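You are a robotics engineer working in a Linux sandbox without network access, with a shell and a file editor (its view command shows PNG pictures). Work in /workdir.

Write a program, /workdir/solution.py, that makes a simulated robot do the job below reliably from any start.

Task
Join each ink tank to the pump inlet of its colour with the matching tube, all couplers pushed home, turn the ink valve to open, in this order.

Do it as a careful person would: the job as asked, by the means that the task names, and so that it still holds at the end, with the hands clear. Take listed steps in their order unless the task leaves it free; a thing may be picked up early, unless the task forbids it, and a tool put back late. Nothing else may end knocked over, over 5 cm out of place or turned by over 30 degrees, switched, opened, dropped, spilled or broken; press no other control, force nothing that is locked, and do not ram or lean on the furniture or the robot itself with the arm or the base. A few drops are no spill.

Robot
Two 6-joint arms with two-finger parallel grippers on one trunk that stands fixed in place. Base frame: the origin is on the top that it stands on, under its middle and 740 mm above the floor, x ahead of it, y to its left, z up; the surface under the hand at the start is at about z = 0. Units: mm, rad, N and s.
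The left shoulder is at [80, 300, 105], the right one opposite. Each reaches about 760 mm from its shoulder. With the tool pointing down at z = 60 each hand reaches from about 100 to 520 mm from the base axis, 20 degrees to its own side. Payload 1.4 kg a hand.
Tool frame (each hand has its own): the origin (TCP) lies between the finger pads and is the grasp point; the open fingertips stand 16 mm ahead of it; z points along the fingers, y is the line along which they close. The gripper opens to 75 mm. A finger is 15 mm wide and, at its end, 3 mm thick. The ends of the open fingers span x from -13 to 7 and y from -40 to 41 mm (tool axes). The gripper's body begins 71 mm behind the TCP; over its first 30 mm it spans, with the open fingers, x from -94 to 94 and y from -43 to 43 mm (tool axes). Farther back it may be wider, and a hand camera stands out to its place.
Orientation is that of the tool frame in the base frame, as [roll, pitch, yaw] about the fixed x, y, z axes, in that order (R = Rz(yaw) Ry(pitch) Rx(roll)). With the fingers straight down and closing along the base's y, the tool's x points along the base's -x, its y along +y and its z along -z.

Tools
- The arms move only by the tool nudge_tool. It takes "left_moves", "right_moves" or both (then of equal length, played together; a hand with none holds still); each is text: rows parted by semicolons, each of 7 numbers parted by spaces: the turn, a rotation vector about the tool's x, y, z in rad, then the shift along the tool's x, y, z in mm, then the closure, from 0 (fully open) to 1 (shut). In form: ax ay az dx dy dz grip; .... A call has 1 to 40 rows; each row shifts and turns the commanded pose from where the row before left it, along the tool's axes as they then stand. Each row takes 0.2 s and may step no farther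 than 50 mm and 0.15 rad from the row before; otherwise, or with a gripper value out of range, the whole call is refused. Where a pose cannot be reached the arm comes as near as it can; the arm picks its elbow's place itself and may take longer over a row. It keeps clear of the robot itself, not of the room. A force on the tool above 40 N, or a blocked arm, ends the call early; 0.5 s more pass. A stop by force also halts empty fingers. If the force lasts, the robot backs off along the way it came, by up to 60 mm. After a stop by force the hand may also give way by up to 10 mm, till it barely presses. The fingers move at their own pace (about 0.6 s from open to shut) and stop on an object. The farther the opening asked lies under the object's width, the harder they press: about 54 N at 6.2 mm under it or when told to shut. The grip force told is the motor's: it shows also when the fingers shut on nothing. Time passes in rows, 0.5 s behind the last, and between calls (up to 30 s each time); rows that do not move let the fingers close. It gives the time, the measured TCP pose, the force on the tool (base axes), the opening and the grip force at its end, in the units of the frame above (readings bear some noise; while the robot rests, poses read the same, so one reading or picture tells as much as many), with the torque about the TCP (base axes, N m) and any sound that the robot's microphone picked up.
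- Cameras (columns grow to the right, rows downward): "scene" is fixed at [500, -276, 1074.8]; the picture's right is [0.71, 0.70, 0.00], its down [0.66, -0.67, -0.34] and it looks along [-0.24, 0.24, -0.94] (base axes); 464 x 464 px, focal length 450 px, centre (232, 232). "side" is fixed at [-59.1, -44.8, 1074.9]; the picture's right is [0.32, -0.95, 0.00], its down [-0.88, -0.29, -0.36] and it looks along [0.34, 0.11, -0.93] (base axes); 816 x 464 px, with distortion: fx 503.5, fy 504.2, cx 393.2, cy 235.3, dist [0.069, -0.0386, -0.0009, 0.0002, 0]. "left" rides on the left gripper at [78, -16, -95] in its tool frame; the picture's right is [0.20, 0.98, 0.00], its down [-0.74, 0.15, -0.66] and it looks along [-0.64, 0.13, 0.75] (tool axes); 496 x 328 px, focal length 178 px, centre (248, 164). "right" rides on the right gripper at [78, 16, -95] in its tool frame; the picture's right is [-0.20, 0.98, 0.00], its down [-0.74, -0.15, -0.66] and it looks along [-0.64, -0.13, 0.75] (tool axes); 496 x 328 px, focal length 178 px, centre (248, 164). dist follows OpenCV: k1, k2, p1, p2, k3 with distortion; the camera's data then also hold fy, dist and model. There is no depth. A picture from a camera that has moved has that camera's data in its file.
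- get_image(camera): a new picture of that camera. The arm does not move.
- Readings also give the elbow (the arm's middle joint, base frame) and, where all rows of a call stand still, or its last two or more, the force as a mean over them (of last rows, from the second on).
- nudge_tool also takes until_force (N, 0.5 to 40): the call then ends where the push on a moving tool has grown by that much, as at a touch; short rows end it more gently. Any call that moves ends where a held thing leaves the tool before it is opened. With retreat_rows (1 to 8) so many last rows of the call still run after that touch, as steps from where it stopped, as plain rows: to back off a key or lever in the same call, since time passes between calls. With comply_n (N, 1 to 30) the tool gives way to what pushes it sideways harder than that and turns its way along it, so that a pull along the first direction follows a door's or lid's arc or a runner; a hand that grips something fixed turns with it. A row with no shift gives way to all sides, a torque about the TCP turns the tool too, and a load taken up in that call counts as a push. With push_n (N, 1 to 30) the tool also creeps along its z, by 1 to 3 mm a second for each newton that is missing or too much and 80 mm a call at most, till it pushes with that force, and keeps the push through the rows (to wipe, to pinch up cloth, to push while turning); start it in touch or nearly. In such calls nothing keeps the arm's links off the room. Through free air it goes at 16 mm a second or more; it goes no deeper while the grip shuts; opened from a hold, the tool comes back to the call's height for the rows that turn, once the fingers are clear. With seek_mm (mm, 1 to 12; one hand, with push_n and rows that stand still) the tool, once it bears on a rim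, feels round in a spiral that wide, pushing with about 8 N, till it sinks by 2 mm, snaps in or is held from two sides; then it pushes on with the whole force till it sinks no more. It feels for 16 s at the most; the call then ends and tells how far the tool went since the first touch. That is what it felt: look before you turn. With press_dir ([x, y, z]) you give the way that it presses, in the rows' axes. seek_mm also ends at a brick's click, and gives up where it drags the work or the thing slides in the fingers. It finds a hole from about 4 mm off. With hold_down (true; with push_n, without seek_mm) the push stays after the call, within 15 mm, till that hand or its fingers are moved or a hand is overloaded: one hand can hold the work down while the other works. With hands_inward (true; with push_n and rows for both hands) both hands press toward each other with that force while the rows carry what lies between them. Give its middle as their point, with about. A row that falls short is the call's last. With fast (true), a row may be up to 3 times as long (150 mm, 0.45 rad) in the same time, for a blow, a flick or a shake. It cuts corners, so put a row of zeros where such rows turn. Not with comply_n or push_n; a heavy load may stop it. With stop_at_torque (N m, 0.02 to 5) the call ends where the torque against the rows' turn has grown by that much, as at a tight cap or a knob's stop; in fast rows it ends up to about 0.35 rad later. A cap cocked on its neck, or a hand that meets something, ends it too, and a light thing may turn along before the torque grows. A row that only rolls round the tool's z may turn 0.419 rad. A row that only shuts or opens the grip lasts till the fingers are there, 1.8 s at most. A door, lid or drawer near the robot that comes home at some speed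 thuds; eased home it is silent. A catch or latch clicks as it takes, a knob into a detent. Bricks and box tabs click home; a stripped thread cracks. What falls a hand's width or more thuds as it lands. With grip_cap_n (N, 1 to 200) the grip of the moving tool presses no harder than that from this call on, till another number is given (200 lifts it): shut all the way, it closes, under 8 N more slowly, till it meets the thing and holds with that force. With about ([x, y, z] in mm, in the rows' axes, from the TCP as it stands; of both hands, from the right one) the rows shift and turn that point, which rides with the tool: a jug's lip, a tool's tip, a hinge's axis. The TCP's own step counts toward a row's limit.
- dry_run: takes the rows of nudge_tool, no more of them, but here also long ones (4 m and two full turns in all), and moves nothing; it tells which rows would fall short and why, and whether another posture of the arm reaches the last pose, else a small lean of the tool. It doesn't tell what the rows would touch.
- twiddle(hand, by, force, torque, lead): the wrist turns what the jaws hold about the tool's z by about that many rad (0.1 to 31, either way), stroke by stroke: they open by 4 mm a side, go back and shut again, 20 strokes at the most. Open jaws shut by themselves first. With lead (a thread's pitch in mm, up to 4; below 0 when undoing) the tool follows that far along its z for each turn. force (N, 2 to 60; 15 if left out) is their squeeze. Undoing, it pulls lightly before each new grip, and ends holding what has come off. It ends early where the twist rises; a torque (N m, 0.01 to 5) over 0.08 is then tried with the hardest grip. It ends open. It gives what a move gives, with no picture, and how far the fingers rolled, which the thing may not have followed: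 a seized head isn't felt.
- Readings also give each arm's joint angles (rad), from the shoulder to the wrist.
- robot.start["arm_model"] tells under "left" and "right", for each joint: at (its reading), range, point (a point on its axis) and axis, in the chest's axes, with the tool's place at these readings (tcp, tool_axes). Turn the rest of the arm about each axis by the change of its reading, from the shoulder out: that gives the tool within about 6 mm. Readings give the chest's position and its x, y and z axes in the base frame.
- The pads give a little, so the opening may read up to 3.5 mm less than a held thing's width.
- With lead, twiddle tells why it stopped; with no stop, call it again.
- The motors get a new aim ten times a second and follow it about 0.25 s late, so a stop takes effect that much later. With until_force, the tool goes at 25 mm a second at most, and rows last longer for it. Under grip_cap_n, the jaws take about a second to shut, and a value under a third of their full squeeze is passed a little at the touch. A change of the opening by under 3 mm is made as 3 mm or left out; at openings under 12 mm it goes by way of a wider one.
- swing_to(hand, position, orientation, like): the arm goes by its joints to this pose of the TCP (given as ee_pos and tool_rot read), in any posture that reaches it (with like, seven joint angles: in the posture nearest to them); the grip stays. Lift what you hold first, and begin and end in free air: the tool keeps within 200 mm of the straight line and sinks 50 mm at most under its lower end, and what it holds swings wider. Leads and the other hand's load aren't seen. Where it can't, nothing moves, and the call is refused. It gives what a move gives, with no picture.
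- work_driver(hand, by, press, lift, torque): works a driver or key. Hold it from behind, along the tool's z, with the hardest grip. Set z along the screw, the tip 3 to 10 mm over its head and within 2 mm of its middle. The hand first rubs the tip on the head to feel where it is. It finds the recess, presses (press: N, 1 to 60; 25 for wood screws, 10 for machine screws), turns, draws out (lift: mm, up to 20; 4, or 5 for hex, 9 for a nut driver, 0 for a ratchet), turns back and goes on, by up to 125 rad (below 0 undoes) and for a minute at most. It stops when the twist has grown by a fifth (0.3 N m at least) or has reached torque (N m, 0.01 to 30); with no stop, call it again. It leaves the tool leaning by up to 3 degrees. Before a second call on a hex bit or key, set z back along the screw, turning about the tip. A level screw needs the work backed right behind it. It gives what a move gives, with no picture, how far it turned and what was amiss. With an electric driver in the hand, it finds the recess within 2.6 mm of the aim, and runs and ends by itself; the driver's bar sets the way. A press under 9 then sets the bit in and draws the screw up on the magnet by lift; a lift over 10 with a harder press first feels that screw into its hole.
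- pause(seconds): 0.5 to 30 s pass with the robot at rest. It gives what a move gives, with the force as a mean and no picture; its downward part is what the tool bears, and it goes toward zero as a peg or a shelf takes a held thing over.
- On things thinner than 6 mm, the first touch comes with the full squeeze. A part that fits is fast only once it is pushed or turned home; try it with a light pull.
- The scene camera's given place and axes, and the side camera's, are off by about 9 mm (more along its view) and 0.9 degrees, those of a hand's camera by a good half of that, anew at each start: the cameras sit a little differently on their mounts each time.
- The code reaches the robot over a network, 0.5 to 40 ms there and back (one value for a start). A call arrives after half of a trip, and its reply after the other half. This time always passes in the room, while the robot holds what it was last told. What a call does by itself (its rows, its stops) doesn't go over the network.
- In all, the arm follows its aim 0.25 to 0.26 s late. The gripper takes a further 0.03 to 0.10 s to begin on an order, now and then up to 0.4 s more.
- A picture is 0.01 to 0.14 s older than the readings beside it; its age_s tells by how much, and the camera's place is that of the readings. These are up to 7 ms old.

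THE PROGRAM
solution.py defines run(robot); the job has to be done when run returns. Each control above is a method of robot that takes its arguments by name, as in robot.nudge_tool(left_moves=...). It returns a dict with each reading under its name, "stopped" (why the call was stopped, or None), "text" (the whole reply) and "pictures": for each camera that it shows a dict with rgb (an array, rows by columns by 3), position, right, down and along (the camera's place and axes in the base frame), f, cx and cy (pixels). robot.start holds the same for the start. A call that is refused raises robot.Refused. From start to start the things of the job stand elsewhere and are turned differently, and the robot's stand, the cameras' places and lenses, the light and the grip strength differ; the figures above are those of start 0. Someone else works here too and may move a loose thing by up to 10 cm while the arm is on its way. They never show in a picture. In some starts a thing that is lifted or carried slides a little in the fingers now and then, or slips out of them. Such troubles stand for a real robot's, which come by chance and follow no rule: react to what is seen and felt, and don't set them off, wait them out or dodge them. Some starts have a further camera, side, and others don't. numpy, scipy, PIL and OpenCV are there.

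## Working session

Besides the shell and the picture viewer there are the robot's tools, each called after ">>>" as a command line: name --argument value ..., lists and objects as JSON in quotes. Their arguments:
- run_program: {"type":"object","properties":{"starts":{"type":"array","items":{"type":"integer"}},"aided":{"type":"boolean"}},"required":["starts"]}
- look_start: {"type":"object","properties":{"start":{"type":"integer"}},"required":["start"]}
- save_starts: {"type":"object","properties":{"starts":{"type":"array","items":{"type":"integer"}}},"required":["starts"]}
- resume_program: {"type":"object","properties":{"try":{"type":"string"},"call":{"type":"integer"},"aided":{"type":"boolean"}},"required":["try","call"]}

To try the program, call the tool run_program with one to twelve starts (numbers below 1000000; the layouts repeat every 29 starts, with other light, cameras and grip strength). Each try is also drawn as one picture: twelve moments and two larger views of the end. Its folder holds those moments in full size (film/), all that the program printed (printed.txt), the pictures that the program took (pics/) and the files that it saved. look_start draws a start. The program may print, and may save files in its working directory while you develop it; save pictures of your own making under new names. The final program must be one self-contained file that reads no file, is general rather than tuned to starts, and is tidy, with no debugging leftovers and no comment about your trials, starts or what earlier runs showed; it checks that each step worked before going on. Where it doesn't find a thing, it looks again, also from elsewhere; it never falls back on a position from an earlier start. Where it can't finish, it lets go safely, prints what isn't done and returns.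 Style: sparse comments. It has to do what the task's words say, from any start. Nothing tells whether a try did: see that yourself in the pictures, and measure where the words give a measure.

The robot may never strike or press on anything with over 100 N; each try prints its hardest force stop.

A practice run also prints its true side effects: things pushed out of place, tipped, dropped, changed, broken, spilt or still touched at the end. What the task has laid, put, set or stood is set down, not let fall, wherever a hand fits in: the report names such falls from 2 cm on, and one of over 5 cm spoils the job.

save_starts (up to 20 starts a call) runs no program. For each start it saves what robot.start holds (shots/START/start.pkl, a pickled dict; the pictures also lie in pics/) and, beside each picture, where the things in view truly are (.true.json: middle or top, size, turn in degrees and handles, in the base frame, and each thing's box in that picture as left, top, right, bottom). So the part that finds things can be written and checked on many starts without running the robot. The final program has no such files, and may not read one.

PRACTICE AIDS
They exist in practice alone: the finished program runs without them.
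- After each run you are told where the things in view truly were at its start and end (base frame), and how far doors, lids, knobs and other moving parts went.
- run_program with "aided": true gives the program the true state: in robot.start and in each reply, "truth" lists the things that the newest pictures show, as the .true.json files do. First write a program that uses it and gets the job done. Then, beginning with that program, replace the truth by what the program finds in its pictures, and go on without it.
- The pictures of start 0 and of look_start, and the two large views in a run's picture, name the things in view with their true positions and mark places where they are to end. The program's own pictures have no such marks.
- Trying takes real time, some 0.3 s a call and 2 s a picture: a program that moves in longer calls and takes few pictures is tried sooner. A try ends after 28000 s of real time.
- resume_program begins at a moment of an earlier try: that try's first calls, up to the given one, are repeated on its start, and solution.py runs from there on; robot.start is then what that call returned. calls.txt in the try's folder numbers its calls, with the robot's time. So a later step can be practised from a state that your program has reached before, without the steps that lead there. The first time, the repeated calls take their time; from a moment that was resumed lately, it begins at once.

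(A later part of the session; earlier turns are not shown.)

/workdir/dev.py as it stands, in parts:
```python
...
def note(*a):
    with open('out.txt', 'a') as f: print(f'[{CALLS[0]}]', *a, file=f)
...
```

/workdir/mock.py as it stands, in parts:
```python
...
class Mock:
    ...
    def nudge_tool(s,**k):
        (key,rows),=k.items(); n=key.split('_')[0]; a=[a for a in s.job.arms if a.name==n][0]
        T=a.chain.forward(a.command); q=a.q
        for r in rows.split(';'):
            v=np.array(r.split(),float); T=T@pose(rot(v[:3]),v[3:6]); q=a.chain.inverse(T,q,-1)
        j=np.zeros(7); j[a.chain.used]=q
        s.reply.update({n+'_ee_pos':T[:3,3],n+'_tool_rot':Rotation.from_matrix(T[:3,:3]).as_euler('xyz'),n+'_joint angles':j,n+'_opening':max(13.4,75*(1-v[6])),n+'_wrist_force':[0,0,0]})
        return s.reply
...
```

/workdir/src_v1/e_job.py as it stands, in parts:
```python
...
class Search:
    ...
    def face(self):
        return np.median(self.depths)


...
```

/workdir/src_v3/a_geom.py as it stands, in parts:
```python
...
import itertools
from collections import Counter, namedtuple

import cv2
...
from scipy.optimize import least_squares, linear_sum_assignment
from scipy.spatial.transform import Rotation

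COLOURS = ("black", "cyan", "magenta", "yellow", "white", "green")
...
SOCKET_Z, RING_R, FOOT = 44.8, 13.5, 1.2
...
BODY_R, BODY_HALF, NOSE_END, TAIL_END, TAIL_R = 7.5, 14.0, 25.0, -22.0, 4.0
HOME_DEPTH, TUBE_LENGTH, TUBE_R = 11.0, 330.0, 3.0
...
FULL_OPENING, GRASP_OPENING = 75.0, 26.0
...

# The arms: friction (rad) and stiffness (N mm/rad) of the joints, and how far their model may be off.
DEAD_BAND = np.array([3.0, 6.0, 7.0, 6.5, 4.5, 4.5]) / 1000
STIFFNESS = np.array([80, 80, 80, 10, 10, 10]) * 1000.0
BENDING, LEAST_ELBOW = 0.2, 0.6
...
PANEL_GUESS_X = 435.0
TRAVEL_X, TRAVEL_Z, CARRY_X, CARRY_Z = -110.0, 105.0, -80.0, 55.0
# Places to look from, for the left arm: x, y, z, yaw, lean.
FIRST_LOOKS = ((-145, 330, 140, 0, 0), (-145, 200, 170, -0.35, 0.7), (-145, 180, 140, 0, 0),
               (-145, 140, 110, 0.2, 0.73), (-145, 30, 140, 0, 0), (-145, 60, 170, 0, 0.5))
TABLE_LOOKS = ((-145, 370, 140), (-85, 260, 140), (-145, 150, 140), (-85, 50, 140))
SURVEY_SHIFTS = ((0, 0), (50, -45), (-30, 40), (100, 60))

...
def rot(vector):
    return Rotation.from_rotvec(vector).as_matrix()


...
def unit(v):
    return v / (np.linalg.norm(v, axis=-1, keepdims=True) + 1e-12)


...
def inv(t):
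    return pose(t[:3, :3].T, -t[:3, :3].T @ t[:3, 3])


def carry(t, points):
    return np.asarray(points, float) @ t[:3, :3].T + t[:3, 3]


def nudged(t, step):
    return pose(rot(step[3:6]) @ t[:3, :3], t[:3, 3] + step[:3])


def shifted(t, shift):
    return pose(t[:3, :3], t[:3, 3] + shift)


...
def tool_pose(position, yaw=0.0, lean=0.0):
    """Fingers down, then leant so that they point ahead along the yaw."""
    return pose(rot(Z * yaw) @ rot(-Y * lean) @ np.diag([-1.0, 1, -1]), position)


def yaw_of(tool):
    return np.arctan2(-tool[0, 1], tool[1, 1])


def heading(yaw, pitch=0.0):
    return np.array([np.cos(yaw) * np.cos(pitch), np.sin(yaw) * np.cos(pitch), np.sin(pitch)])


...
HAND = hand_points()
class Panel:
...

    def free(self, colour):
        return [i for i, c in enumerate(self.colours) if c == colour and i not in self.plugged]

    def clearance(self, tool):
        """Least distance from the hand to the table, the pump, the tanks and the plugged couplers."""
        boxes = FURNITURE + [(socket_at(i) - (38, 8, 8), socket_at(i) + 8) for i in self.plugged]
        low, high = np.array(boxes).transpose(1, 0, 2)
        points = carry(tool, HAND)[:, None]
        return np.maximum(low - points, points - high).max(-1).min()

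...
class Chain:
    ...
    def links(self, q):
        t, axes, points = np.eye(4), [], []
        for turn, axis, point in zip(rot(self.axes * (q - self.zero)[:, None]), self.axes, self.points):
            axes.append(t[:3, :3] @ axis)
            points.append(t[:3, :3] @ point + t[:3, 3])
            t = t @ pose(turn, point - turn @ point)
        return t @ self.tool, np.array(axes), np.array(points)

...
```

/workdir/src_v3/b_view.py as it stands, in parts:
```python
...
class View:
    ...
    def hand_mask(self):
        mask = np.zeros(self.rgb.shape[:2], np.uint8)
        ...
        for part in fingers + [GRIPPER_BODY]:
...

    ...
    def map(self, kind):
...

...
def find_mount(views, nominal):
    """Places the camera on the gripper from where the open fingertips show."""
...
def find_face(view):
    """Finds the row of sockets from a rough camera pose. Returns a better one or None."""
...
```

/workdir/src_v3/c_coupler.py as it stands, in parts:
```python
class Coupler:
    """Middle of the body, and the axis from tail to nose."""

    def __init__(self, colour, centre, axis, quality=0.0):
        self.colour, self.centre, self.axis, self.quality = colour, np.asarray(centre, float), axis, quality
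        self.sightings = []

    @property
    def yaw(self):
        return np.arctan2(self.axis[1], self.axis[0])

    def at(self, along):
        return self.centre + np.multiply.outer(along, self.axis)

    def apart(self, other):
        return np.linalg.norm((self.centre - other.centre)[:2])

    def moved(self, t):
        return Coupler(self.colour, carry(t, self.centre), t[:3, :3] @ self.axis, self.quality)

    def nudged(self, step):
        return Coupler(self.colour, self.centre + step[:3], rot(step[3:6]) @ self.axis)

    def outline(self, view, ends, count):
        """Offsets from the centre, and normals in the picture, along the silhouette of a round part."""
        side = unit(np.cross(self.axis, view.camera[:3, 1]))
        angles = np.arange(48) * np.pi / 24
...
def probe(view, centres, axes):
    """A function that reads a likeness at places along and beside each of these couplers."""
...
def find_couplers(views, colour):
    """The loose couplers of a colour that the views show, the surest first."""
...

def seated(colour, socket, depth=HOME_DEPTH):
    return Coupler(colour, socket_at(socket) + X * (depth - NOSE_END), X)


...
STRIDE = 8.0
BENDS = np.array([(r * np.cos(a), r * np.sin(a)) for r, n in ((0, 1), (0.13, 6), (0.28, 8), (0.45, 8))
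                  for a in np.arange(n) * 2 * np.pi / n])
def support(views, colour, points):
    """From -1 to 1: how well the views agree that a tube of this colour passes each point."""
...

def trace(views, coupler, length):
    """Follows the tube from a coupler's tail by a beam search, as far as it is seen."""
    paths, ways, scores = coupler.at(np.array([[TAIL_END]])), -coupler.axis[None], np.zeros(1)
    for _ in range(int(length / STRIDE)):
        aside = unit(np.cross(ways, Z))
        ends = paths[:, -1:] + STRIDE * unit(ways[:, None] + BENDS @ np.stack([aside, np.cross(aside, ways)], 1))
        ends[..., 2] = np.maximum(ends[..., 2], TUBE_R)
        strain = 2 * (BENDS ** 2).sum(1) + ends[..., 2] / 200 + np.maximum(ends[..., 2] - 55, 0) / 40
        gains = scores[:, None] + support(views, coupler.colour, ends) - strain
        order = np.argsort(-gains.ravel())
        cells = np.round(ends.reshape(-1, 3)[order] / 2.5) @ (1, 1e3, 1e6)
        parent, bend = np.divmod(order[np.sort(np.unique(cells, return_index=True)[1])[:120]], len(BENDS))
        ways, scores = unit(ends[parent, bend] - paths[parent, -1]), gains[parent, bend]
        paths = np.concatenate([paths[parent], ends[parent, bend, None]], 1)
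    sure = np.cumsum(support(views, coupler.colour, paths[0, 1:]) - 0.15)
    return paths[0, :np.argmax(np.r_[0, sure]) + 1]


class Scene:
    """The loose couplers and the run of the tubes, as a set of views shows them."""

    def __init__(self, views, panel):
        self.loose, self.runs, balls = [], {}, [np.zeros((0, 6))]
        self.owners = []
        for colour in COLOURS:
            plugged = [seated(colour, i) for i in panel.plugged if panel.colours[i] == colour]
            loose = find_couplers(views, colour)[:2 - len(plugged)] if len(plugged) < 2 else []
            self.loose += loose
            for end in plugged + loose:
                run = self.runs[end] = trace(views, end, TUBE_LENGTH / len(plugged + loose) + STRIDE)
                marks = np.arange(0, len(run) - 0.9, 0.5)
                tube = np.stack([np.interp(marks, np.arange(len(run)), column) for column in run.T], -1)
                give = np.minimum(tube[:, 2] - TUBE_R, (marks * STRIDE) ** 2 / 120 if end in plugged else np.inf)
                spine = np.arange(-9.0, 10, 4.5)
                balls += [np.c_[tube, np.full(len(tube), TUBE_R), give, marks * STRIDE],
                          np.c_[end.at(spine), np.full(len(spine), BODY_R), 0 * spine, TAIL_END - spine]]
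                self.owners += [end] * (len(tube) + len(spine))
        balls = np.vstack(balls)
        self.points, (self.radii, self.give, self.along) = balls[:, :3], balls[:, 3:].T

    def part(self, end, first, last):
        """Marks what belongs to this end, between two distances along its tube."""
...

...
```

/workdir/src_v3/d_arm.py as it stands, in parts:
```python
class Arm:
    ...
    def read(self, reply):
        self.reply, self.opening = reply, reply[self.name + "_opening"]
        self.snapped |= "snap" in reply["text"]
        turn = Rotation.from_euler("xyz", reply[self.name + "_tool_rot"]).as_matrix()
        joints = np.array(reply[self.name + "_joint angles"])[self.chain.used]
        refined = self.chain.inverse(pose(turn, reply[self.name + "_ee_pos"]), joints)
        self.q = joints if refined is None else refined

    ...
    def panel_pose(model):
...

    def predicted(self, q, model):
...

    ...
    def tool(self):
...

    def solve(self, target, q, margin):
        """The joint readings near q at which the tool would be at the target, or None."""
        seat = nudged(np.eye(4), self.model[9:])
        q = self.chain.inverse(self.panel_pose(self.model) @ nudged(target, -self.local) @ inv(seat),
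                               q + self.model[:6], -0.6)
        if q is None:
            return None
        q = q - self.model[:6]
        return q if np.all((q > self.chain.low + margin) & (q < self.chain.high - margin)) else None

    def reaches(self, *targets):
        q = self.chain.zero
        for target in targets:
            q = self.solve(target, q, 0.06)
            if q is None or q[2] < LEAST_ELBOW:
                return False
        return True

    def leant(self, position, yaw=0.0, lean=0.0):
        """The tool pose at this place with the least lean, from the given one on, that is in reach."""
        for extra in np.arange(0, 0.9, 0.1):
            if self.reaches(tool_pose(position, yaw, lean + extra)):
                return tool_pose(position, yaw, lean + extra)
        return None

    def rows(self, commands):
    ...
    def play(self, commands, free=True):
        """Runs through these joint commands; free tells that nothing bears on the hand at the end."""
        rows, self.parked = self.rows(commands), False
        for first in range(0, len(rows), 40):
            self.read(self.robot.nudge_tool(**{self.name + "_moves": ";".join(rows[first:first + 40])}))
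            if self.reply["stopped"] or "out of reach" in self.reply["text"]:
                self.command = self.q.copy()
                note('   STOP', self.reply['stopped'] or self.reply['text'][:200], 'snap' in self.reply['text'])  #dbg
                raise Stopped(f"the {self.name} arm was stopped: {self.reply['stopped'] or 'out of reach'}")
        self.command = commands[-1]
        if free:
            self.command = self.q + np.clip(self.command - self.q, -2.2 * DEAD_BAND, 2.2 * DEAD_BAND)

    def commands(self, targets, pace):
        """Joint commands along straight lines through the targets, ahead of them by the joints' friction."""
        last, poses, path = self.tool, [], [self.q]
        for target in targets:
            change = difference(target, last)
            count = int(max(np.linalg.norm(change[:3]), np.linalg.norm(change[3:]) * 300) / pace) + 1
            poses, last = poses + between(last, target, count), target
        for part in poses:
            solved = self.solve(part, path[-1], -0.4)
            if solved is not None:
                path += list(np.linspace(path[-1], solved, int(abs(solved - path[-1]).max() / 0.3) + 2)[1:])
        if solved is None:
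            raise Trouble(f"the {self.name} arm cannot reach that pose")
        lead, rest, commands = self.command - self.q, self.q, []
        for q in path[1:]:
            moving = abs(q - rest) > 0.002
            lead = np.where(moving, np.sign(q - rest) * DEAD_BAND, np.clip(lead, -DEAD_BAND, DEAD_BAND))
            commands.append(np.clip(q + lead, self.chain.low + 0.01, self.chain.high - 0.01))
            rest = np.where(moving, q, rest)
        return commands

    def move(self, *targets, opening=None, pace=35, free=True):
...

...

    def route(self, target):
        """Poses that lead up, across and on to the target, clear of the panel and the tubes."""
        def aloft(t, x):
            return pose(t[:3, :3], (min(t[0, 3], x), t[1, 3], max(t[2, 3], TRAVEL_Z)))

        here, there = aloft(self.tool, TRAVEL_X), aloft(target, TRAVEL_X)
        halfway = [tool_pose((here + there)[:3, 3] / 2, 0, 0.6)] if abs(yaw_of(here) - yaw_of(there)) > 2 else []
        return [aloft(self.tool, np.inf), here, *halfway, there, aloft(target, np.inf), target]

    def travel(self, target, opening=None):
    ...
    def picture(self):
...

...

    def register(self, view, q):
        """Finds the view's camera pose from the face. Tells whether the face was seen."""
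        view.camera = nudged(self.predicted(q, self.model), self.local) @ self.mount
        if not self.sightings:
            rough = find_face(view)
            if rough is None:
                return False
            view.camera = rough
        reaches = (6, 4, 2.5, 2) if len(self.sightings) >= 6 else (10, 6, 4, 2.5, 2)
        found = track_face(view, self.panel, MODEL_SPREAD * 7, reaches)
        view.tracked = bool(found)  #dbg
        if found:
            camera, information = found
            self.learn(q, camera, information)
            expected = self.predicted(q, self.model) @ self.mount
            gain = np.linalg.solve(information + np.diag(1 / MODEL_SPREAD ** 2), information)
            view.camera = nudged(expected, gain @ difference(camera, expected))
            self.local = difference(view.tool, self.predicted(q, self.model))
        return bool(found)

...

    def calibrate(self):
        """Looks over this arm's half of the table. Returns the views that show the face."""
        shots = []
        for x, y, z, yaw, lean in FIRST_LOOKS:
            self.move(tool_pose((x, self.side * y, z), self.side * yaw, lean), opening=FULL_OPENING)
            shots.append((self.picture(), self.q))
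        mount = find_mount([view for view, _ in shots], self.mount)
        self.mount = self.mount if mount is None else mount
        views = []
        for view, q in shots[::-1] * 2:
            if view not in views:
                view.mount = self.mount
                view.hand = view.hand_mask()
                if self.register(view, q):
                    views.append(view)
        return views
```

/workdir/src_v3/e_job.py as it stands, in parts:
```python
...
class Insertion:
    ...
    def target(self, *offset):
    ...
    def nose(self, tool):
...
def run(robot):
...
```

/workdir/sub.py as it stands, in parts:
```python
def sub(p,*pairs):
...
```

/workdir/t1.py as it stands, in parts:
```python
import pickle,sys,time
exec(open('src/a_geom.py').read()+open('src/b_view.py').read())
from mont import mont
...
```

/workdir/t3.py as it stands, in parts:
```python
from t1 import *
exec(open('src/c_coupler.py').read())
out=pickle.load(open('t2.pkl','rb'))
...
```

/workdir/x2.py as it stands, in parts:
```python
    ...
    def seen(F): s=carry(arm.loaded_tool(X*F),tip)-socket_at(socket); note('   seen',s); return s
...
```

```bash
cd /workdir; grep -h "  pre " runs/02[46]_start*/out.txt | awk '{for(i=1;i<=NF;i++) if($i=="q") print $(i+2)}' | sort -n | head -8 | tr '\n' ' '; echo
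cat > ed1.py <<'E'
from sub import sub
sub('a_geom.py',
("from collections import Counter, namedtuple\n","from collections import namedtuple\n"),
("from scipy.spatial.transform import Rotation\n","from scipy.spatial.distance import cdist\nfrom scipy.spatial.transform import Rotation\n"),
("""
# The arms: friction""","""# Balls (x, y, z, radius) round the left hand that have to stay off its own arm, and the radius of the robot's mast.
HAND_BALLS = np.array([(88, -20, -116, 61), (25, -15, -149, 95), (-37, -7, -77, 115), (-1, -39, 0, 56)], float)
MAST_R = 30.0

# The arms: friction"""),
("CARRY_X, CARRY_Z = -110.0, 105.0, -80.0, 55.0","CARRY_X, CARRY_Z, DRAG_Z = -110.0, 105.0, -80.0, 70.0, 17.0"),
("TABLE_LOOKS = ((-145, 370, 140), (-85, 260, 140), (-145, 150, 140), (-85, 50, 140))",
 "TABLE_LOOKS = ((-185, 430, 140), (-85, 310, 140), (-195, 210, 140), (-85, 90, 140), (-240, 40, 140))"),
("((0, 0), (50, -45), (-30, 40), (100, 60))","((0, 0), (30, -45), (-25, 45), (-40, -30))"),
("""def heading(yaw""","""def lean_of(tool):
    return np.arctan2(tool[:3, 2] @ heading(yaw_of(tool)), -tool[2, 2])


def wrapped(angle):
    return (angle + np.pi) % (2 * np.pi) - np.pi


def flat_gaps(a, b):
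    \"\"\"The distances, as seen from above, between two sets of points.\"\"\"
    return cdist(np.reshape(a, (-1, 3))[:, :2], np.reshape(b, (-1, 3))[:, :2])


def resampled(line, count):
    marks = np.r_[0, np.cumsum(np.linalg.norm(np.diff(line, axis=0), axis=1))]
    return np.stack([np.interp(np.linspace(0, marks[-1], count), marks, column) for column in line.T], -1)


def heading(yaw"""),
("""    def free(self, colour):
        return [i for i, c in enumerate(self.colours) if c == colour and i not in self.plugged]
""","""    def sockets(self, colour):
        return [i for i, c in enumerate(self.colours) if c == colour]

    def free(self, colour):
        return [i for i in self.sockets(colour) if i not in self.plugged]
"""),
)
sub('d_arm.py',
("""        self.reply, self.opening = reply, reply[self.name + "_opening"]
""","""        self.opening, self.squeeze = reply[self.name + "_opening"], reply[self.name + "_finger_force"]
        self.reply = reply  #dbg
"""),
("""    def solve(self, target""","""    @property
    def foot(self):
        return carry(inv(self.panel_pose(self.model)), self.chain.points[0] * [1, 1, 0])

    def elbow_room(self, q):
        \"\"\"How far the hand is from its own arm's column and upper arm, and from the robot's mast.\"\"\"
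        tool, _, (foot, shoulder, elbow, *_) = self.chain.links(q)
        limbs = np.r_[np.linspace(foot * [1, 1, 0], shoulder, 6), np.linspace(shoulder, elbow, 14)]
        gaps = cdist(carry(tool, HAND_BALLS[:, :3] * [1, self.side, 1]), limbs).min(1) - HAND_BALLS[:, 3]
        return min(gaps.min(), flat_gaps(carry(tool, HAND), (0, 0, 0)).min() - MAST_R)

    def solve(self, target"""),
("if q is None or q[2] < LEAST_ELBOW:","if q is None or q[2] < LEAST_ELBOW or self.elbow_room(q) < 12:"),
("""            if self.reaches(tool_pose(position, yaw, lean + extra)):
                return tool_pose(position, yaw, lean + extra)
""","""            tool = tool_pose(position, 0, extra)
            if self.reaches(tool) and self.panel.clearance(tool) > 8:
                return tool
"""),
("""    def leant(self, position, yaw=0.0, lean=0.0):
        \"\"\"The tool pose at this place with the least lean, from the given one on, that is in reach.\"\"\"
        for extra in""","""    def leant(self, position):
        \"\"\"The tool pose at this place with the least lean that is in reach, or None.\"\"\"
        for lean in"""),
("tool_pose(position, 0, extra)","tool_pose(position, 0, lean)"),
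("""            self.read(self.robot.nudge_tool(**{self.name + "_moves": ";".join(rows[first:first + 40])}))
            if self.reply["stopped"] or "out of reach" in self.reply["text"]:
""","""            reply = self.robot.nudge_tool(**{self.name + "_moves": ";".join(rows[first:first + 40])})
            self.read(reply)
            if reply["stopped"] or "out of reach" in reply["text"]:
"""),
("self.reply['stopped'] or self.reply['text'][:200], 'snap' in self.reply['text'])  #dbg","reply['stopped'] or reply['text'][-300:], 'snap' in reply['text'], self.tool[:3, 3])  #dbg"),
("stopped: {self.reply['stopped'] or","stopped: {reply['stopped'] or"),
("""    def commands(self, targets, pace):""","""    def with_room(self, target, q):
        \"\"\"Joint readings near q for the target, or for a place farther out if the hand would meet the robot there.\"\"\"
        away = unit(unit((target[:3, 3] - self.foot) * [1, 1, 0]) + X)
        for distance in range(0, 100, 8):
            q = self.solve(shifted(target, distance * away), q, -0.4)
            if q is None or self.elbow_room(q) > 6:
                break
        return q

    def commands(self, targets, pace):"""),
("solved = self.solve(part, path[-1], -0.4)","solved = self.with_room(part, path[-1])"),
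("""    def route(self, target):""","""    def sweep(self, start, end):
        \"\"\"Poses from one to another that swing round the arm's foot, as its joints do.\"\"\"
        def polar(tool):
            x, y, z = tool[:3, 3] - self.foot
            bearing = np.arctan2(y, x)
            return np.array([bearing, wrapped(yaw_of(tool) - bearing), lean_of(tool), np.hypot(x, y), z])

        count, poses = int(abs(polar(end) - polar(start))[:2].max() / 0.5) + 2, []
        for bearing, turn, lean, radius, z in np.linspace(polar(start), polar(end), count)[1:-1]:
            x, y, _ = self.foot + radius * heading(bearing)
            poses.append(tool_pose((min(x, TRAVEL_X), y, z), bearing + turn, lean))
        return [start, *poses, end]

    def route(self, target):"""),
("""        here, there = aloft(self.tool, TRAVEL_X), aloft(target, TRAVEL_X)
        halfway = [tool_pose((here + there)[:3, 3] / 2, 0, 0.6)] if abs(yaw_of(here) - yaw_of(there)) > 2 else []
        return [aloft(self.tool, np.inf), here, *halfway, there, aloft(target, np.inf), target]
""","""        across = self.sweep(aloft(self.tool, TRAVEL_X), aloft(target, TRAVEL_X))
        return [aloft(self.tool, np.inf), *across, aloft(target, np.inf), target]
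"""),
("""    def register(self, view, q):
        \"\"\"Finds the view's camera pose from the face. Tells whether the face was seen.\"\"\"
        view.camera = nudged(self.predicted(q, self.model), self.local) @ self.mount
        if not self.sightings:
            rough = find_face(view)
            if rough is None:
                return False
            view.camera = rough
""","""    def register(self, view, q):
        \"\"\"Corrects the view's camera pose from the face. Tells whether the face was seen.\"\"\"
"""),
)
s=open('src/d_arm.py').read()
s=s[:s.index("    def calibrate(self):")]+'''    def calibrate(self, shift):
        """Finds the panel anew from several places. Returns the views that show its face."""
        self.model, self.local, self.sightings = np.zeros(15), np.zeros(6), []
        shots = []
        for x, y, z, yaw, lean in FIRST_LOOKS:
            self.move(tool_pose((x - shift[0], self.side * (y + shift[1]), z), self.side * yaw, lean), opening=FULL_OPENING)
            shots.append((self.picture(), self.q))
        mount = find_mount([view for view, _ in shots], self.mount)
        self.mount = self.mount if mount is None else mount
        guesses = []
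        for view, q in shots[::-1]:
            view.mount, view.camera = self.mount, self.predicted(q, self.model) @ self.mount
            view.hand = view.hand_mask()
            rough = find_face(view)
            if rough is not None:
                guesses.append((rough[1, 3] - view.camera[1, 3], rough, view, q))
        # The sockets repeat, so begin with the guess that the others bear out best.
        offsets, views = np.array([guess[0] for guess in guesses]), []
        note('  offsets', offsets)  #dbg
        for _, rough, view, q in sorted(guesses, key=lambda guess: np.minimum(abs(offsets - guess[0]), 35).sum()):
            view.camera = rough
            if not views and self.register(view, q):
                views.append(view)
        for view, q in shots[::-1] * 2 if views else ():
            if view not in views:
                view.camera = nudged(self.predicted(q, self.model), self.local) @ self.mount
                if self.register(view, q):
                    views.append(view)
        return views
'''
s=s.replace("""            view.camera = rough
            if not views and self.register(view, q):
                views.append(view)
""","""            view.camera = rough
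            if self.register(view, q):
                views.append(view)
                break
""")
open('src/d_arm.py','w').write(s)

s=open('src/c_coupler.py').read()
s=s[:s.index("def trace(views")]+'''def trace(views, coupler, length):
    """Follows the tube from a coupler's tail by a beam search, as far as it is seen."""
    paths, ways, scores = coupler.at(np.array([[TAIL_END]])), -coupler.axis[None], np.zeros(1)
    weight = 1 / 200 if coupler.centre[2] > SOCKET_Z / 2 else 1 / 50
    for _ in range(int(length / STRIDE)):
        aside = unit(np.cross(ways, Z))
        ends = paths[:, -1:] + STRIDE * unit(ways[:, None] + BENDS @ np.stack([aside, np.cross(aside, ways)], 1))
        ends[..., 2] = np.maximum(ends[..., 2], TUBE_R)
        strain = 2 * (BENDS ** 2).sum(1) + weight * (ends[..., 2] - TUBE_R) + np.maximum(ends[..., 2] - 55, 0) / 40
        gains = scores[:, None] + support(views, coupler.colour, ends) - strain
        order = np.argsort(-gains.ravel())
        cells = np.round(ends.reshape(-1, 3)[order] / 2.5) @ (1, 1e3, 1e6)
        parent, bend = np.divmod(order[np.sort(np.unique(cells, return_index=True)[1])[:120]], len(BENDS))
        ways, scores = unit(ends[parent, bend] - paths[parent, -1]), gains[parent, bend]
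        paths = np.concatenate([paths[parent], ends[parent, bend, None]], 1)
    sure = np.cumsum(support(views, coupler.colour, paths[0, 1:]) - 0.15)
    return paths[0, :np.argmax(np.r_[0, sure]) + 1]


def is_plugged(views, colour, socket):
    return len(trace(views, seated(colour, socket), 40)) > 1


def last_way(coupler, run):
    """The level direction in which a run from this coupler ends."""
    return unit((run[-1] - np.r_[[coupler.centre], run][-4:][0]) * [1, 1, 0])


def bridge(ends, runs):
    """A bow that fills the unseen stretch between the runs from a tube's two ends."""
    missing = TUBE_LENGTH - STRIDE * (sum(map(len, runs)) - 2)
    (a, way_a), (b, way_b) = ((run[-1], last_way(end, run)) for end, run in zip(ends, runs))
    t = np.linspace(0, 1, 24)[:, None]
    bows = [(1 - t) ** 3 * a + 3 * t * (1 - t) * ((1 - t) * (a + h * way_a) + t * (b + h * way_b)) + t ** 3 * b
            for h in np.linspace(0, missing, 30)]
    return min(bows, key=lambda bow: abs(np.linalg.norm(np.diff(bow, axis=0), axis=1).sum() - missing))


class Tube:
    """A tube's two couplers, plugged ones first, and its line from one to the other. An unseen coupler is guessed."""

    def __init__(self, views, plugged, loose):
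        self.plugged, self.loose, self.ends = plugged, loose, plugged + loose
        self.colour = self.ends[0].colour
        runs = [trace(views, end, TUBE_LENGTH / len(self.ends)) for end in self.ends]
        if len(runs) == 2:
            short, long = np.argsort([len(run) for run in runs])
            if len(runs[short]) + 3 < len(runs[long]):
                runs[long] = trace(views, self.ends[long], TUBE_LENGTH - STRIDE * (len(runs[short]) + 1))
            line, length = np.r_[runs[0], bridge(self.ends, runs), runs[1][::-1]], TUBE_LENGTH
        else:
            line, length, way = runs[0], STRIDE * (len(runs[0]) - 1), last_way(self.ends[0], runs[0])
            self.ends.append(Coupler(self.colour, line[-1] * [1, 1, 0] - TAIL_END * way + BODY_R * Z, way))
        self.stations = np.linspace(0, length, int(length / 4) + 1)
        self.line = resampled(line, len(self.stations))
        self.ends[1].station = TUBE_LENGTH

    def pieces(self):
        """Short lengths of the tube that lie on or near the table."""
        for k in range(5, len(self.line) - 5, 4):
            if self.line[k, 2] < 22:
                piece = Coupler(self.colour, self.line[k], unit((self.line[k + 2] - self.line[k - 2]) * [1, 1, 0]))
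                piece.centre, piece.station = np.r_[piece.centre[:2], max(TUBE_R, piece.centre[2] - 6)], self.stations[k]
                yield piece


class Scene:
    """The tubes as a set of views shows them, and as balls that are in the hand's way."""

    def __init__(self, views, panel):
        self.tubes, balls = [], [np.zeros((0, 7))]
        for number, colour in enumerate(COLOURS):
            plugged = [seated(colour, i) for i in panel.sockets(colour) if i in panel.plugged]
            loose = find_couplers(views, colour)[:2 - len(plugged)] if len(plugged) < 2 else []
            if plugged + loose:
                tube = Tube(views, plugged, loose)
                self.tubes.append(tube)
                parts = [(end.at(np.arange(-9.0, 10, 4.5)), BODY_R, end.station) for end in tube.ends]
                for points, *facts in parts + [(tube.line, TUBE_R, tube.stations)]:
                    balls.append(np.column_stack([points, *np.broadcast_arrays(*facts, number, len(plugged), points[:, 0])[:4]]))
        balls = np.vstack(balls)
        self.points, (self.radii, self.stations, self.numbers, self.anchors) = balls[:, :3], balls[:, 3:].T

    def near(self, part, reach=np.inf):
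        """Marks the balls of a coupler's or piece's own tube, up to so far along it."""
        return (self.numbers == COLOURS.index(part.colour)) & (abs(self.stations - part.station) < reach)

    def obstruction(self, tool, skip):
        """How far above this pose the hand, coming down, would be held up by what is not skipped."""
        hand = carry(tool, HAND)
        hand = hand[hand[:, 2] < 75]
        near = ~skip & np.all((self.points > hand.min(0) - 9) & (self.points < hand.max(0) + 9) | (Z > 0), 1)
        points, radii = self.points[near], self.radii[near, None]
        rise = np.sqrt(np.clip((radii + 1) ** 2 - flat_gaps(points, hand) ** 2, 0, radii ** 2))
        return np.max((points[:, 2:] + rise - hand[:, 2])[rise > 0], initial=0)

    def pinning(self, coupler):
        """2 if lifting the coupler may hook a plugged tube, 1 if it would lift some other tube, else 0."""
        others = ~self.near(coupler)
        points, anchored, own = self.points[others], self.anchors[others] > 0, self.points[self.near(coupler, 110)]
        close = flat_gaps(points, coupler.at(np.arange(-34.0, 29, 4))).min(1) < 13
        over = ((flat_gaps(points, own) < 5) & (points[:, 2:] > own[:, 2] + 4)).any(1)
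        return 2 if (close & anchored).any() else int((over & anchored | close & (points[:, 2] > 9)).any())

    def crowding(self, coupler, skip):
        """About the number of tubes that pass close by or over a coupler, or each of an array of them."""
        marks = coupler.at(np.array([-22.0, -8, 6]))
        gaps = flat_gaps(marks, self.points[~skip]).reshape(*marks.shape[:-1], (~skip).sum()).min(0)
        return np.exp(-(gaps / 24) ** 2).sum(-1) / 10
'''
s=s.replace("""        self.sightings = []

    @property""","""        self.sightings, self.station = [], 0.0

    @property""").replace('''    """Middle of the body, and the axis from tail to nose."""''','''    """Middle of the body, the axis from tail to nose, and the station along its tube."""''')
s=s.replace("""def seated(colour""",'''def refit_piece(view, piece):
    """A length of tube as a closer view shows it, or None if it is not there."""
    turn, aside = (np.ravel(g) for g in np.meshgrid(np.arange(-0.3, 0.31, 0.1), np.arange(-24, 24.1)))
    centres, axes = piece.centre + np.outer(aside, np.cross(Z, piece.axis)), rot(np.outer(turn, Z)) @ piece.axis
    mean, alongs = probe(view, centres, axes), np.arange(-9, 10, 3)
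    score = mean(piece.colour, alongs, (-1.5, 0, 1.5)).mean((1, 2)) - mean(piece.colour, alongs, (-7, 7)).mean((1, 2))
    good = score - abs(aside) / 150 > (score - abs(aside) / 150).max() - 0.03
    if score.max() < 0.4:
        return None
    return Coupler(piece.colour, centres[good].mean(0), unit(axes[good].mean(0)), score.max())


def seated(colour''')
open('src/c_coupler.py','w').write(s)
E
python3 ed1.py
```

```text
-0.53 -0.41 -0.38 -0.35 -0.27 -0.25 -0.16 -0.13 
```

```bash
cd /workdir; grep "  pre " runs/02[46]_start*/out.txt | awk '{for(i=1;i<=NF;i++) if($i=="q" && $(i+2)<0.15) print $0}' | cut -c6-150;  grep "  pre 45" runs/02[46]_start*/out.txt | awk '{for(i=1;i<=NF;i++) if($i=="q") print $(i+2)}' | sort -n | awk '{a[NR]=$1} END{print a[int(NR*.05)],a[int(NR*.2)],a[int(NR*.5)],NR}'
```

```text
024_start0/out.txt:[31]   pre 20 yellow [-107.  -233.2    7.1] yaw -23 pit -0.2 q 9.65 0.02 [-1.2  0.6  0.1]
024_start0/out.txt:[101]   pre 20 green [ -44.3 -330.     8.1] yaw 9 pit -0.1 q 5.35 0.10 [ 0.4  1.9 -1.2]
024_start0/out.txt:[130]   pre 20 green [-126.7 -286.9    7.5] yaw -67 pit 0.1 q 4.75 0.11 [ 0.7  0.4 -0.7]
024_start0/out.txt:[185]   pre 45 white [-54.3  40.2   7.7] yaw -0 pit -0.1 q 4.03 0.07 [0.  0.4 1.1]
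024_start0/out.txt:[187]   pre 20 white [-54.4  40.3   8. ] yaw -0 pit -0.0 q 4.78 0.00 [0.  0.7 0.3]
024_start12/out.txt:[30]   pre 20 cyan [-85.8 233.7   7.1] yaw 19 pit -0.1 q 7.56 0.05 [-1.   0.3  1.2]
024_start12/out.txt:[100]   pre 20 yellow [-138.8 -198.4    7.7] yaw 6 pit -0.3 q 6.28 0.07 [-0.3  1.6 -0.4]
024_start12/out.txt:[202]   pre 20 green [ -53.6 -327.     8.2] yaw 15 pit 0.1 q 5.34 0.03 [-1.9 -0.5 -0.9]
024_start12/out.txt:[271]   pre 20 black [-86.2 -55.1   7.2] yaw 19 pit -0.0 q 7.66 0.12 [ 0.7 -2.1  3.1]
024_start12/out.txt:[317]   pre 20 black [-50.2 161.3   7.1] yaw -13 pit -0.0 q 5.48 0.08 [-0.6 -0.6  0.4]
024_start12/out.txt:[357]   pre 20 white [-134.8   24.4    8.3] yaw -5 pit -0.3 q 5.59 -0.00 [2.  1.4 0.8]
024_start12/out.txt:[535]   pre 20 magenta [-40.2  52.7   6.8] yaw 30 pit 0.7 q 3.62 0.00 [ 5.  -1.8  8. ]
024_start12/out.txt:[550]   pre 20 magenta [-38.8  47.9   7.4] yaw 37 pit 0.5 q 2.68 0.00 [-0.   1.5  3.4]
024_start3/out.txt:[58]   pre 20 cyan [-84.3 210.6   7.3] yaw 43 pit 1.3 q 3.05 0.07 [-4.3  0.9 -3.1]
024_start3/out.txt:[164]   pre 20 magenta [-133.7  123.4    7.5] yaw 45 pit -0.0 q 4.97 0.11 [-0.6  0.2 -0.2]
024_start3/out.txt:[205]   pre 20 yellow [-126.9 -185.     7. ] yaw 9 pit 0.1 q 5.46 0.01 [ 1.1 -0.8  2.5]
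024_start3/out.txt:[340]   pre 20 black [-72.3 208.    7.6] yaw -15 pit -0.0 q 4.05 0.08 [ 0.9  0.1 -0.3]
024_start3/out.txt:[379]   pre 45 white [-51.7  44.7   7.3] yaw -10 pit 0.5 q 5.52 0.10 [0.3 2.  1.9]
024_start3/out.txt:[381]   pre 20 white [-51.7  44.9   7.6] yaw -10 pit 0.6 q 6.33 0.00 [0.4 0.5 2.5]
024_start3/out.txt:[399]   pre 45 white [-49.   40.    7.7] yaw 6 pit -0.1 q 3.20 0.12 [-1.3  1.   4.4]
024_start3/out.txt:[401]   pre 20 white [-49.1  39.7   7.7] yaw 6 pit -0.1 q 4.12 -0.04 [-0.2  1.2  3.6]
024_start3/out.txt:[421]   pre 20 white [-57.9  43.1   8.9] yaw 27 pit -10.5 q 4.09 -0.02 [-0.3  0.5 -0.1]
024_start3/out.txt:[492]   pre 20 white [-89.1  71.5   7.7] yaw -0 pit -0.6 q 4.78 0.00 [-1.5 -2.3 -0.4]
024_start3/out.txt:[519]   pre 45 white [ -49.5 -125.     7.5] yaw 19 pit 0.1 q 1.91 -0.35 [-0.4 -2.6  1.3]
024_start3/out.txt:[521]   pre 20 white [ -49.6 -124.7    8.1] yaw 18 pit 0.0 q 2.42 -0.12 [-0.2 -0.8  1.7]
024_start7/out.txt:[31]   pre 20 yellow [ -69.8 -233.4    7. ] yaw -11 pit -0.0 q 7.02 0.07 [ 0.   1.  -0.1]
024_start7/out.txt:[102]   pre 20 green [-167.1 -264.2    8.1] yaw 33 pit -0.1 q 4.90 0.02 [ 1.2  0.7 -2. ]
024_start7/out.txt:[131]   pre 20 green [-135.3 -287.3    5.9] yaw -69 pit 0.0 q 5.16 0.11 [ 2.7  1.1 -0.2]
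024_start7/out.txt:[171]   pre 20 black [-104.5  -40.1    7.8] yaw 14 pit 0.1 q 6.62 0.13 [-0.1  3.9 -2.4]
024_start7/out.txt:[367]   pre 20 white [-55.4  19.1   7.6] yaw -16 pit 0.0 q 7.98 0.02 [-0.9 -0.2  0.6]
024_start7/out.txt:[482]   pre 20 magenta [-87.6 102.1   7.3] yaw 40 pit 0.4 q 4.22 0.10 [-0.2  0.9  1. ]
026_start0/out.txt:[31]   pre 20 yellow [-107.  -233.1    7.2] yaw -24 pit -0.0 q 9.58 0.03 [-0.8  0.2  0.6]
026_start0/out.txt:[62]   pre 20 yellow [ -78.8 -178.5    7.3] yaw 34 pit -0.3 q 4.16 0.14 [-1.4 -1.2 -1.1]
026_start0/out.txt:[103]   pre 20 green [ -44.1 -330.7    7.7] yaw 9 pit -0.0 q 5.41 0.10 [ 1.  -0.6  1.2]
026_start0/out.txt:[132]   pre 20 green [-123.8 -287.5    7.6] yaw -66 pit 0.5 q 5.00 0.10 [-0.3 -0.7 -0.3]
026_start0/out.txt:[171]   pre 45 white [-54.3  39.6   7.5] yaw -1 pit -0.4 q 6.80 0.09 [ 2.2 -1.   2.1]
026_start0/out.txt:[173]   pre 20 white [-54.4  39.6   7.7] yaw -1 pit -0.4 q 7.66 0.00 [ 0.4 -0.7  2.2]
026_start0/out.txt:[205]   pre 20 white [-89.9  65.9   7.6] yaw 51 pit 0.2 q 5.32 0.06 [-0.9 -0.1  1.2]
026_start0/out.txt:[281]   pre 20 magenta [-137.5  200.1    7.6] yaw 62 pit 0.2 q 4.32 -0.00 [ 0.  -0.5  0.1]
026_start0/out.txt:[409]   pre 20 cyan [-122.3  202.8    7.2] yaw 59 pit 0.9 q 3.50 0.07 [-0.8  0.6  0.7]
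026_start0/out.txt:[558]   pre 45 black [-141.7  137.7    6.8] yaw 39 pit -15.5 q 3.03 -0.27 [-0.7  0.1  1.1]
026_start0/out.txt:[560]   pre 20 black [-141.2  138.6   10.8] yaw 37 pit -24.2 q 3.59 0.03 [-1.4  1.7  1.1]
026_start0/out.txt:[578]   pre 20 black [-169.8  187.8    7.8] yaw 52 pit -0.1 q 4.31 -0.11 [-3.1  0.1  0.8]
026_start1/out.txt:[276]   pre 20 cyan [-43.1 134.6   7.5] yaw 5 pit 0.1 q 3.39 0.11 [ 0.2 -0.3  0.8]
026_start1/out.txt:[325]   pre 45 white [-150.6 -127.4    6. ] yaw -9 pit -0.1 q 3.33 0.13 [ 0.  -1.   1.8]
026_start1/out.txt:[327]   pre 20 white [-150.5 -127.4    6.3] yaw -9 pit -0.2 q 4.16 0.00 [-1.4 -1.4  1.5]
026_start1/out.txt:[607]   pre 20 magenta [-158.7  132.5    6.7] yaw 47 pit 0.0 q 3.92 0.06 [ 0.4 -1.3  0.4]
026_start1/out.txt:[1022]   pre 20 yellow [-100.7 -208.5    5.2] yaw -40 pit 0.2 q 4.87 0.02 [ 1.7  2.  -1.3]
026_start1/out.txt:[1245]   pre 20 yellow [ -97.7 -206.4    4.5] yaw -19 pit 0.2 q 3.87 -0.01 [-1.1  1.5  0.7]
026_start1/out.txt:[1555]   pre 20 yellow [ -97.1 -203.8    4.5] yaw -7 pit -0.9 q 5.00 0.05 [ 3.   0.2 -0.1]
026_start1/out.txt:[1848]   pre 20 yellow [-106.4 -219.9    4.8] yaw -18 pit -0.4 q 5.87 0.04 [ 0.7 -0.3  2.5]
026_start1/out.txt:[2088]   pre 20 green [-150.2 -375.4    5.5] yaw -57 pit -0.1 q 5.62 0.14 [1.7 1.5 0.1]
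026_start1/out.txt:[2287]   pre 20 green [-147.9 -374.9    5.5] yaw -55 pit 0.0 q 5.24 0.14 [1.7 0.4 0.3]
026_start1/out.txt:[2521]   pre 20 green [-141.6 -112.7    7. ] yaw 43 pit -0.1 q 4.96 -0.13 [2.  0.3 0.5]
026_start1/out.txt:[2587]   pre 45 black [-80.2 -47.1   7.1] yaw -53 pit 0.0 q 1.83 0.12 [2.8 2.5 1.5]
026_start1/out.txt:[2589]   pre 20 black [-80.1 -47.6   7. ] yaw -53 pit 0.0 q 2.50 0.09 [2.7 0.3 3.6]
026_start1/out.txt:[2646]   pre 20 yellow [-148.2 -219.6    6.1] yaw -33 pit -1.0 q 4.93 -0.08 [-0.1  0.7 -0.5]
026_start1/out.txt:[2980]   pre 20 black [-83.1 -50.9   7.9] yaw -57 pit -0.2 q 3.32 0.07 [0.8 1.5 2. ]
026_start1/out.txt:[3027]   pre 45 yellow [-133.5 -164.5    7.1] yaw -33 pit -4.7 q 5.00 0.04 [-3.1  1.2 -1.9]
026_start1/out.txt:[3029]   pre 20 yellow [-133.4 -165.     7.3] yaw -33 pit -4.3 q 5.79 -0.00 [-0.6 -0.5 -1.7]
026_start1/out.txt:[3717]   pre 20 yellow [-139.9 -191.     5.3] yaw -32 pit -0.1 q 5.97 0.00 [ 1.4  0.7 -1.3]
026_start1/out.txt:[4021]   pre 20 yellow [-130.6 -207.5    5. ] yaw -21 pit -0.4 q 5.27 -0.00 [-0.6  0.9 -0.7]
026_start1/out.txt:[4494]   pre 20 yellow [-127.2 -195.2    4.6] yaw -16 pit -0.4 q 5.58 0.02 [ 0.9  2.3 -0. ]
026_start1/out.txt:[4856]   pre 20 yellow [-123.4 -121.2    6.1] yaw -7 pit -5.6 q 6.31 0.01 [2.  2.9 0.5]
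026_start1/out.txt:[5186]   pre 20 yellow [-119.4 -188.9    6.3] yaw -13 pit -12.3 q 5.66 0.02 [ 0.5  1.3 -0.1]
026_start12/out.txt:[30]   pre 20 cyan [-85.6 233.6   6.9] yaw 19 pit -0.1 q 7.74 0.05 [-0.1 -0.6  1.4]
026_start12/out.txt:[100]   pre 20 black [-86.2 -54.9   7.2] yaw 19 pit -0.1 q 7.57 0.12 [ 1.4 -0.5  1.5]
026_start12/out.txt:[195]   pre 20 yellow [-138.7 -198.4    7.7] yaw 6 pit -0.0 q 6.31 0.02 [-1.1 -0.3 -0.9]
026_start12/out.txt:[265]   pre 20 white [-121.1   29.9    8.2] yaw 0 pit -0.1 q 6.73 0.01 [2.5 1.1 0.2]
026_start12/out.txt:[339]   pre 20 green [ -54.  -327.2    8.4] yaw 15 pit -0.1 q 5.24 0.06 [ 1.6  0.5 -0.1]
026_start12/out.txt:[368]   pre 20 green [-120.  -289.7    8.5] yaw -65 pit 0.3 q 4.78 0.11 [1.2 1.3 0.9]
026_start2/out.txt:[56]   pre 20 cyan [-62.5 212.4   7.2] yaw 9 pit 0.2 q 13.83 0.08 [ 1.9 -0.6 -0.5]
026_start2/out.txt:[126]   pre 20 yellow [ -50.3 -235.3    7.4] yaw -5 pit -0.2 q 6.46 0.01 [1.  0.7 1.5]
026_start2/out.txt:[197]   pre 20 green [-100.1 -203.1    7.4] yaw -10 pit 0.4 q 5.69 0.04 [ 0.2  0.9 -2.5]
026_start2/out.txt:[226]   pre 20 green [ -55.8 -127.3    7.5] yaw 21 pit -0.1 q 3.84 0.02 [-1.6 -0.1 -0.2]
026_start2/out.txt:[264]   pre 45 white [-76.2  34.5   7.6] yaw -32 pit 0.2 q 6.91 0.13 [-3.4  2.2  0.9]
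026_start2/out.txt:[266]   pre 20 white [-76.3  34.5   8. ] yaw -32 pit 0.3 q 7.91 0.00 [ 0.  -0.3  0.2]
026_start2/out.txt:[295]   pre 45 white [-77.3 117.1   7.1] yaw 88 pit -2.1 q 3.57 -0.41 [-2.3 -1.6  4.1]
026_start2/out.txt:[297]   pre 20 white [-77.1 117.6   7.4] yaw 89 pit -1.6 q 4.03 -0.53 [-0.8 -0.5 -3.2]
026_start2/out.txt:[316]   pre 20 white [-102.7   21.7    7.9] yaw 51 pit -0.2 q 4.57 0.08 [ 1.8  1.4 -0.2]
026_start2/out.txt:[383]   pre 45 magenta [-98.7 201.4   6.9] yaw 50 pit -0.3 q 2.84 0.02 [ 0.1 -2.7 -0.1]
026_start2/out.txt:[385]   pre 20 magenta [-98.6 201.4   6.8] yaw 51 pit 0.1 q 3.54 -0.25 [ 0.8 -3.   1.4]
026_start2/out.txt:[426]   pre 20 black [-87.4 -11.8   7.4] yaw 18 pit -0.0 q 6.84 0.03 [ 2.8 -0.6  1.4]
026_start3/out.txt:[143]   pre 20 black [-140.2   27.4    7.2] yaw -74 pit -0.6 q 3.65 0.13 [ 2.2 -0.2  0.1]
026_start3/out.txt:[184]   pre 20 yellow [-137.3 -121.7    7.1] yaw 9 pit -0.6 q 5.74 0.09 [ 1.   0.1 -0.9]
026_start3/out.txt:[213]   pre 20 yellow [-120.1 -181.4    6.9] yaw -59 pit 0.4 q 5.09 0.01 [ 1.2  1.3 -0.8]
026_start3/out.txt:[359]   pre 20 magenta [-85.5 180.8   8.6] yaw 47 pit -3.6 q 4.32 0.00 [-0.5 -1.6 -2.9]
026_start3/out.txt:[453]   pre 20 green [-124.  -327.7    8.2] yaw -4 pit -0.2 q 6.23 0.01 [ 0.6  0.1 -0.4]
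026_start3/out.txt:[480]   pre 45 green [ -43.7 -177.8    7.5] yaw 9 pit -0.0 q 4.06 0.05 [ 0.1 -0.8  1.4]
026_start3/out.txt:[482]   pre 20 green [ -43.7 -177.7    7.5] yaw 9 pit 0.1 q 4.77 -0.00 [-0.9  0.8  1.6]
026_start3/out.txt:[500]   pre 45 green [ -44.8 -170.6    7.5] yaw 10 pit 0.0 q 3.35 -0.10 [1.7 0.4 2.1]
026_start3/out.txt:[502]   pre 20 green [ -44.8 -170.5    7.2] yaw 10 pit 0.0 q 4.01 0.04 [1.  1.4 2.2]
026_start3/out.txt:[523]   pre 20 green [ -46.6 -164.9    7.3] yaw 11 pit 0.1 q 3.96 0.02 [-1.9  0.4 -1.9]
026_start3/out.txt:[615]   pre 20 green [-143.2  -98.3    7. ] yaw 64 pit -0.0 q 4.23 0.01 [ 1.2 -1.6  0.6]
026_start3/out.txt:[671]   pre 45 white [-54.   -5.7   7.6] yaw -5 pit -0.2 q 3.06 0.08 [1.5 0.9 4.7]
026_start3/out.txt:[673]   pre 20 white [-54.   -5.6   7.6] yaw -5 pit -0.0 q 3.83 0.00 [1.2 1.1 1.1]
026_start3/out.txt:[705]   pre 20 white [-80.6  59.8   7.6] yaw 48 pit -0.1 q 3.80 0.03 [ 0.5 -0.4  1.2]
026_start3/out.txt:[948]   pre 45 yellow [-111.2 -258.2    7.4] yaw -24 pit -0.1 q 4.85 0.02 [-1.9  0.3 -2.4]
026_start3/out.txt:[950]   pre 20 yellow [-111.1 -258.2    7.3] yaw -25 pit -0.0 q 5.71 -0.16 [-0.1  0.2  0.6]
026_start4/out.txt:[190]   pre 20 black [-61.3 -29.6   6.9] yaw 1 pit -0.2 q 8.55 0.14 [-0.8  0.8 -1.3]
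026_start4/out.txt:[220]   pre 20 black [-167.8  -24.4    9.3] yaw -89 pit -0.7 q 5.20 0.12 [-0.4  1.   0.7]
026_start4/out.txt:[334]   pre 20 white [-44.   26.2   7.5] yaw 1 pit 0.5 q 6.48 0.00 [-0.2 -0.3  0.8]
026_start4/out.txt:[433]   pre 20 yellow [-116.9 -131.6    7.3] yaw -51 pit -0.2 q 5.24 0.06 [-0.5  0.9  1.5]
026_start4/out.txt:[476]   pre 20 green [ -89.6 -310.4    7.3] yaw -26 pit 0.1 q 6.62 0.06 [ 0.3  0.9 -0.8]
026_start4/out.txt:[505]   pre 20 green [-147.  -288.4    7.9] yaw -73 pit 0.7 q 4.75 0.09 [0.6 1.  0.8]
026_start4/out.txt:[623]   pre 20 magenta [-88.7 201.    6.7] yaw 40 pit 0.3 q 3.63 0.07 [ 1.1 -2.4  1.2]
026_start4/out.txt:[748]   pre 20 cyan [-92.3 224.8   7. ] yaw 55 pit 0.0 q 2.60 0.05 [-0.8 -1.7  0.7]
026_start4/out.txt:[811]   pre 20 cyan [-105.1  277.1    7. ] yaw 47 pit 0.1 q 2.85 0.04 [0.2 0.8 0. ]
026_start4/out.txt:[902]   pre 20 green [ -25.1 -235.     7.6] yaw -14 pit 0.1 q 6.08 -0.38 [ 3.5 -0.5  0.7]
026_start4/out.txt:[1179]   pre 20 yellow [-105.8 -241.     8. ] yaw 2 pit 0.1 q 6.02 -0.00 [0.7 1.  0.1]
026_start5/out.txt:[101]   pre 20 yellow [ -71.  -225.1    7.5] yaw 8 pit -0.5 q 5.59 0.01 [ 0.9  0.2 -0.2]
026_start5/out.txt:[171]   pre 20 white [-135.9   12.     7.8] yaw -14 pit 0.2 q 3.90 0.00 [0.8 2.3 3.4]
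026_start5/out.txt:[245]   pre 20 green [ -84.8 -274.5    7.8] yaw 3 pit -0.1 q 6.12 0.05 [0.3 0.4 0.3]
026_start5/out.txt:[273]   pre 20 green [-122.1 -274.9    7.5] yaw -61 pit 0.3 q 5.04 0.12 [1.3 1.  0.2]
026_start5/out.txt:[497]   pre 20 magenta [-162.4  143.3    7.7] yaw 45 pit -0.0 q 3.59 0.12 [ 1.2 -1.8 -1.1]
026_start6/out.txt:[31]   pre 20 yellow [-128.9 -220.4    7.1] yaw -11 pit -0.2 q 8.41 0.04 [0.  0.4 1. ]
026_start6/out.txt:[110]   pre 45 white [-72.9  41.9   7.7] yaw -22 pit -0.1 q 6.08 0.13 [2.5 0.7 1. ]
026_start6/out.txt:[112]   pre 20 white [-73.   41.8   7.9] yaw -22 pit -0.1 q 6.72 0.00 [ 1.2  0.5 -1.3]
026_start6/out.txt:[148]   pre 20 white [-108.9   11.2    7.8] yaw 57 pit -0.3 q 3.83 0.02 [ 2.2 -0.1  0.2]
026_start6/out.txt:[226]   pre 20 cyan [-70.  200.1   6.8] yaw 37 pit 0.1 q 2.78 0.04 [ 1.1 -0.2 -1.6]
026_start6/out.txt:[267]   pre 20 magenta [-81.1 261.4   7.3] yaw 16 pit 0.1 q 4.63 0.02 [ 2.7 -1.  -0.3]
026_start6/out.txt:[343]   pre 20 magenta [-146.7  162.8    6.7] yaw 65 pit 0.3 q 3.65 0.05 [ 2.8 -3.6  2. ]
026_start6/out.txt:[383]   pre 20 green [ -81.5 -357.2    7.9] yaw -12 pit -0.2 q 5.53 0.12 [ 0.5 -0.8  1.1]
0.12 0.30 0.46 288
```

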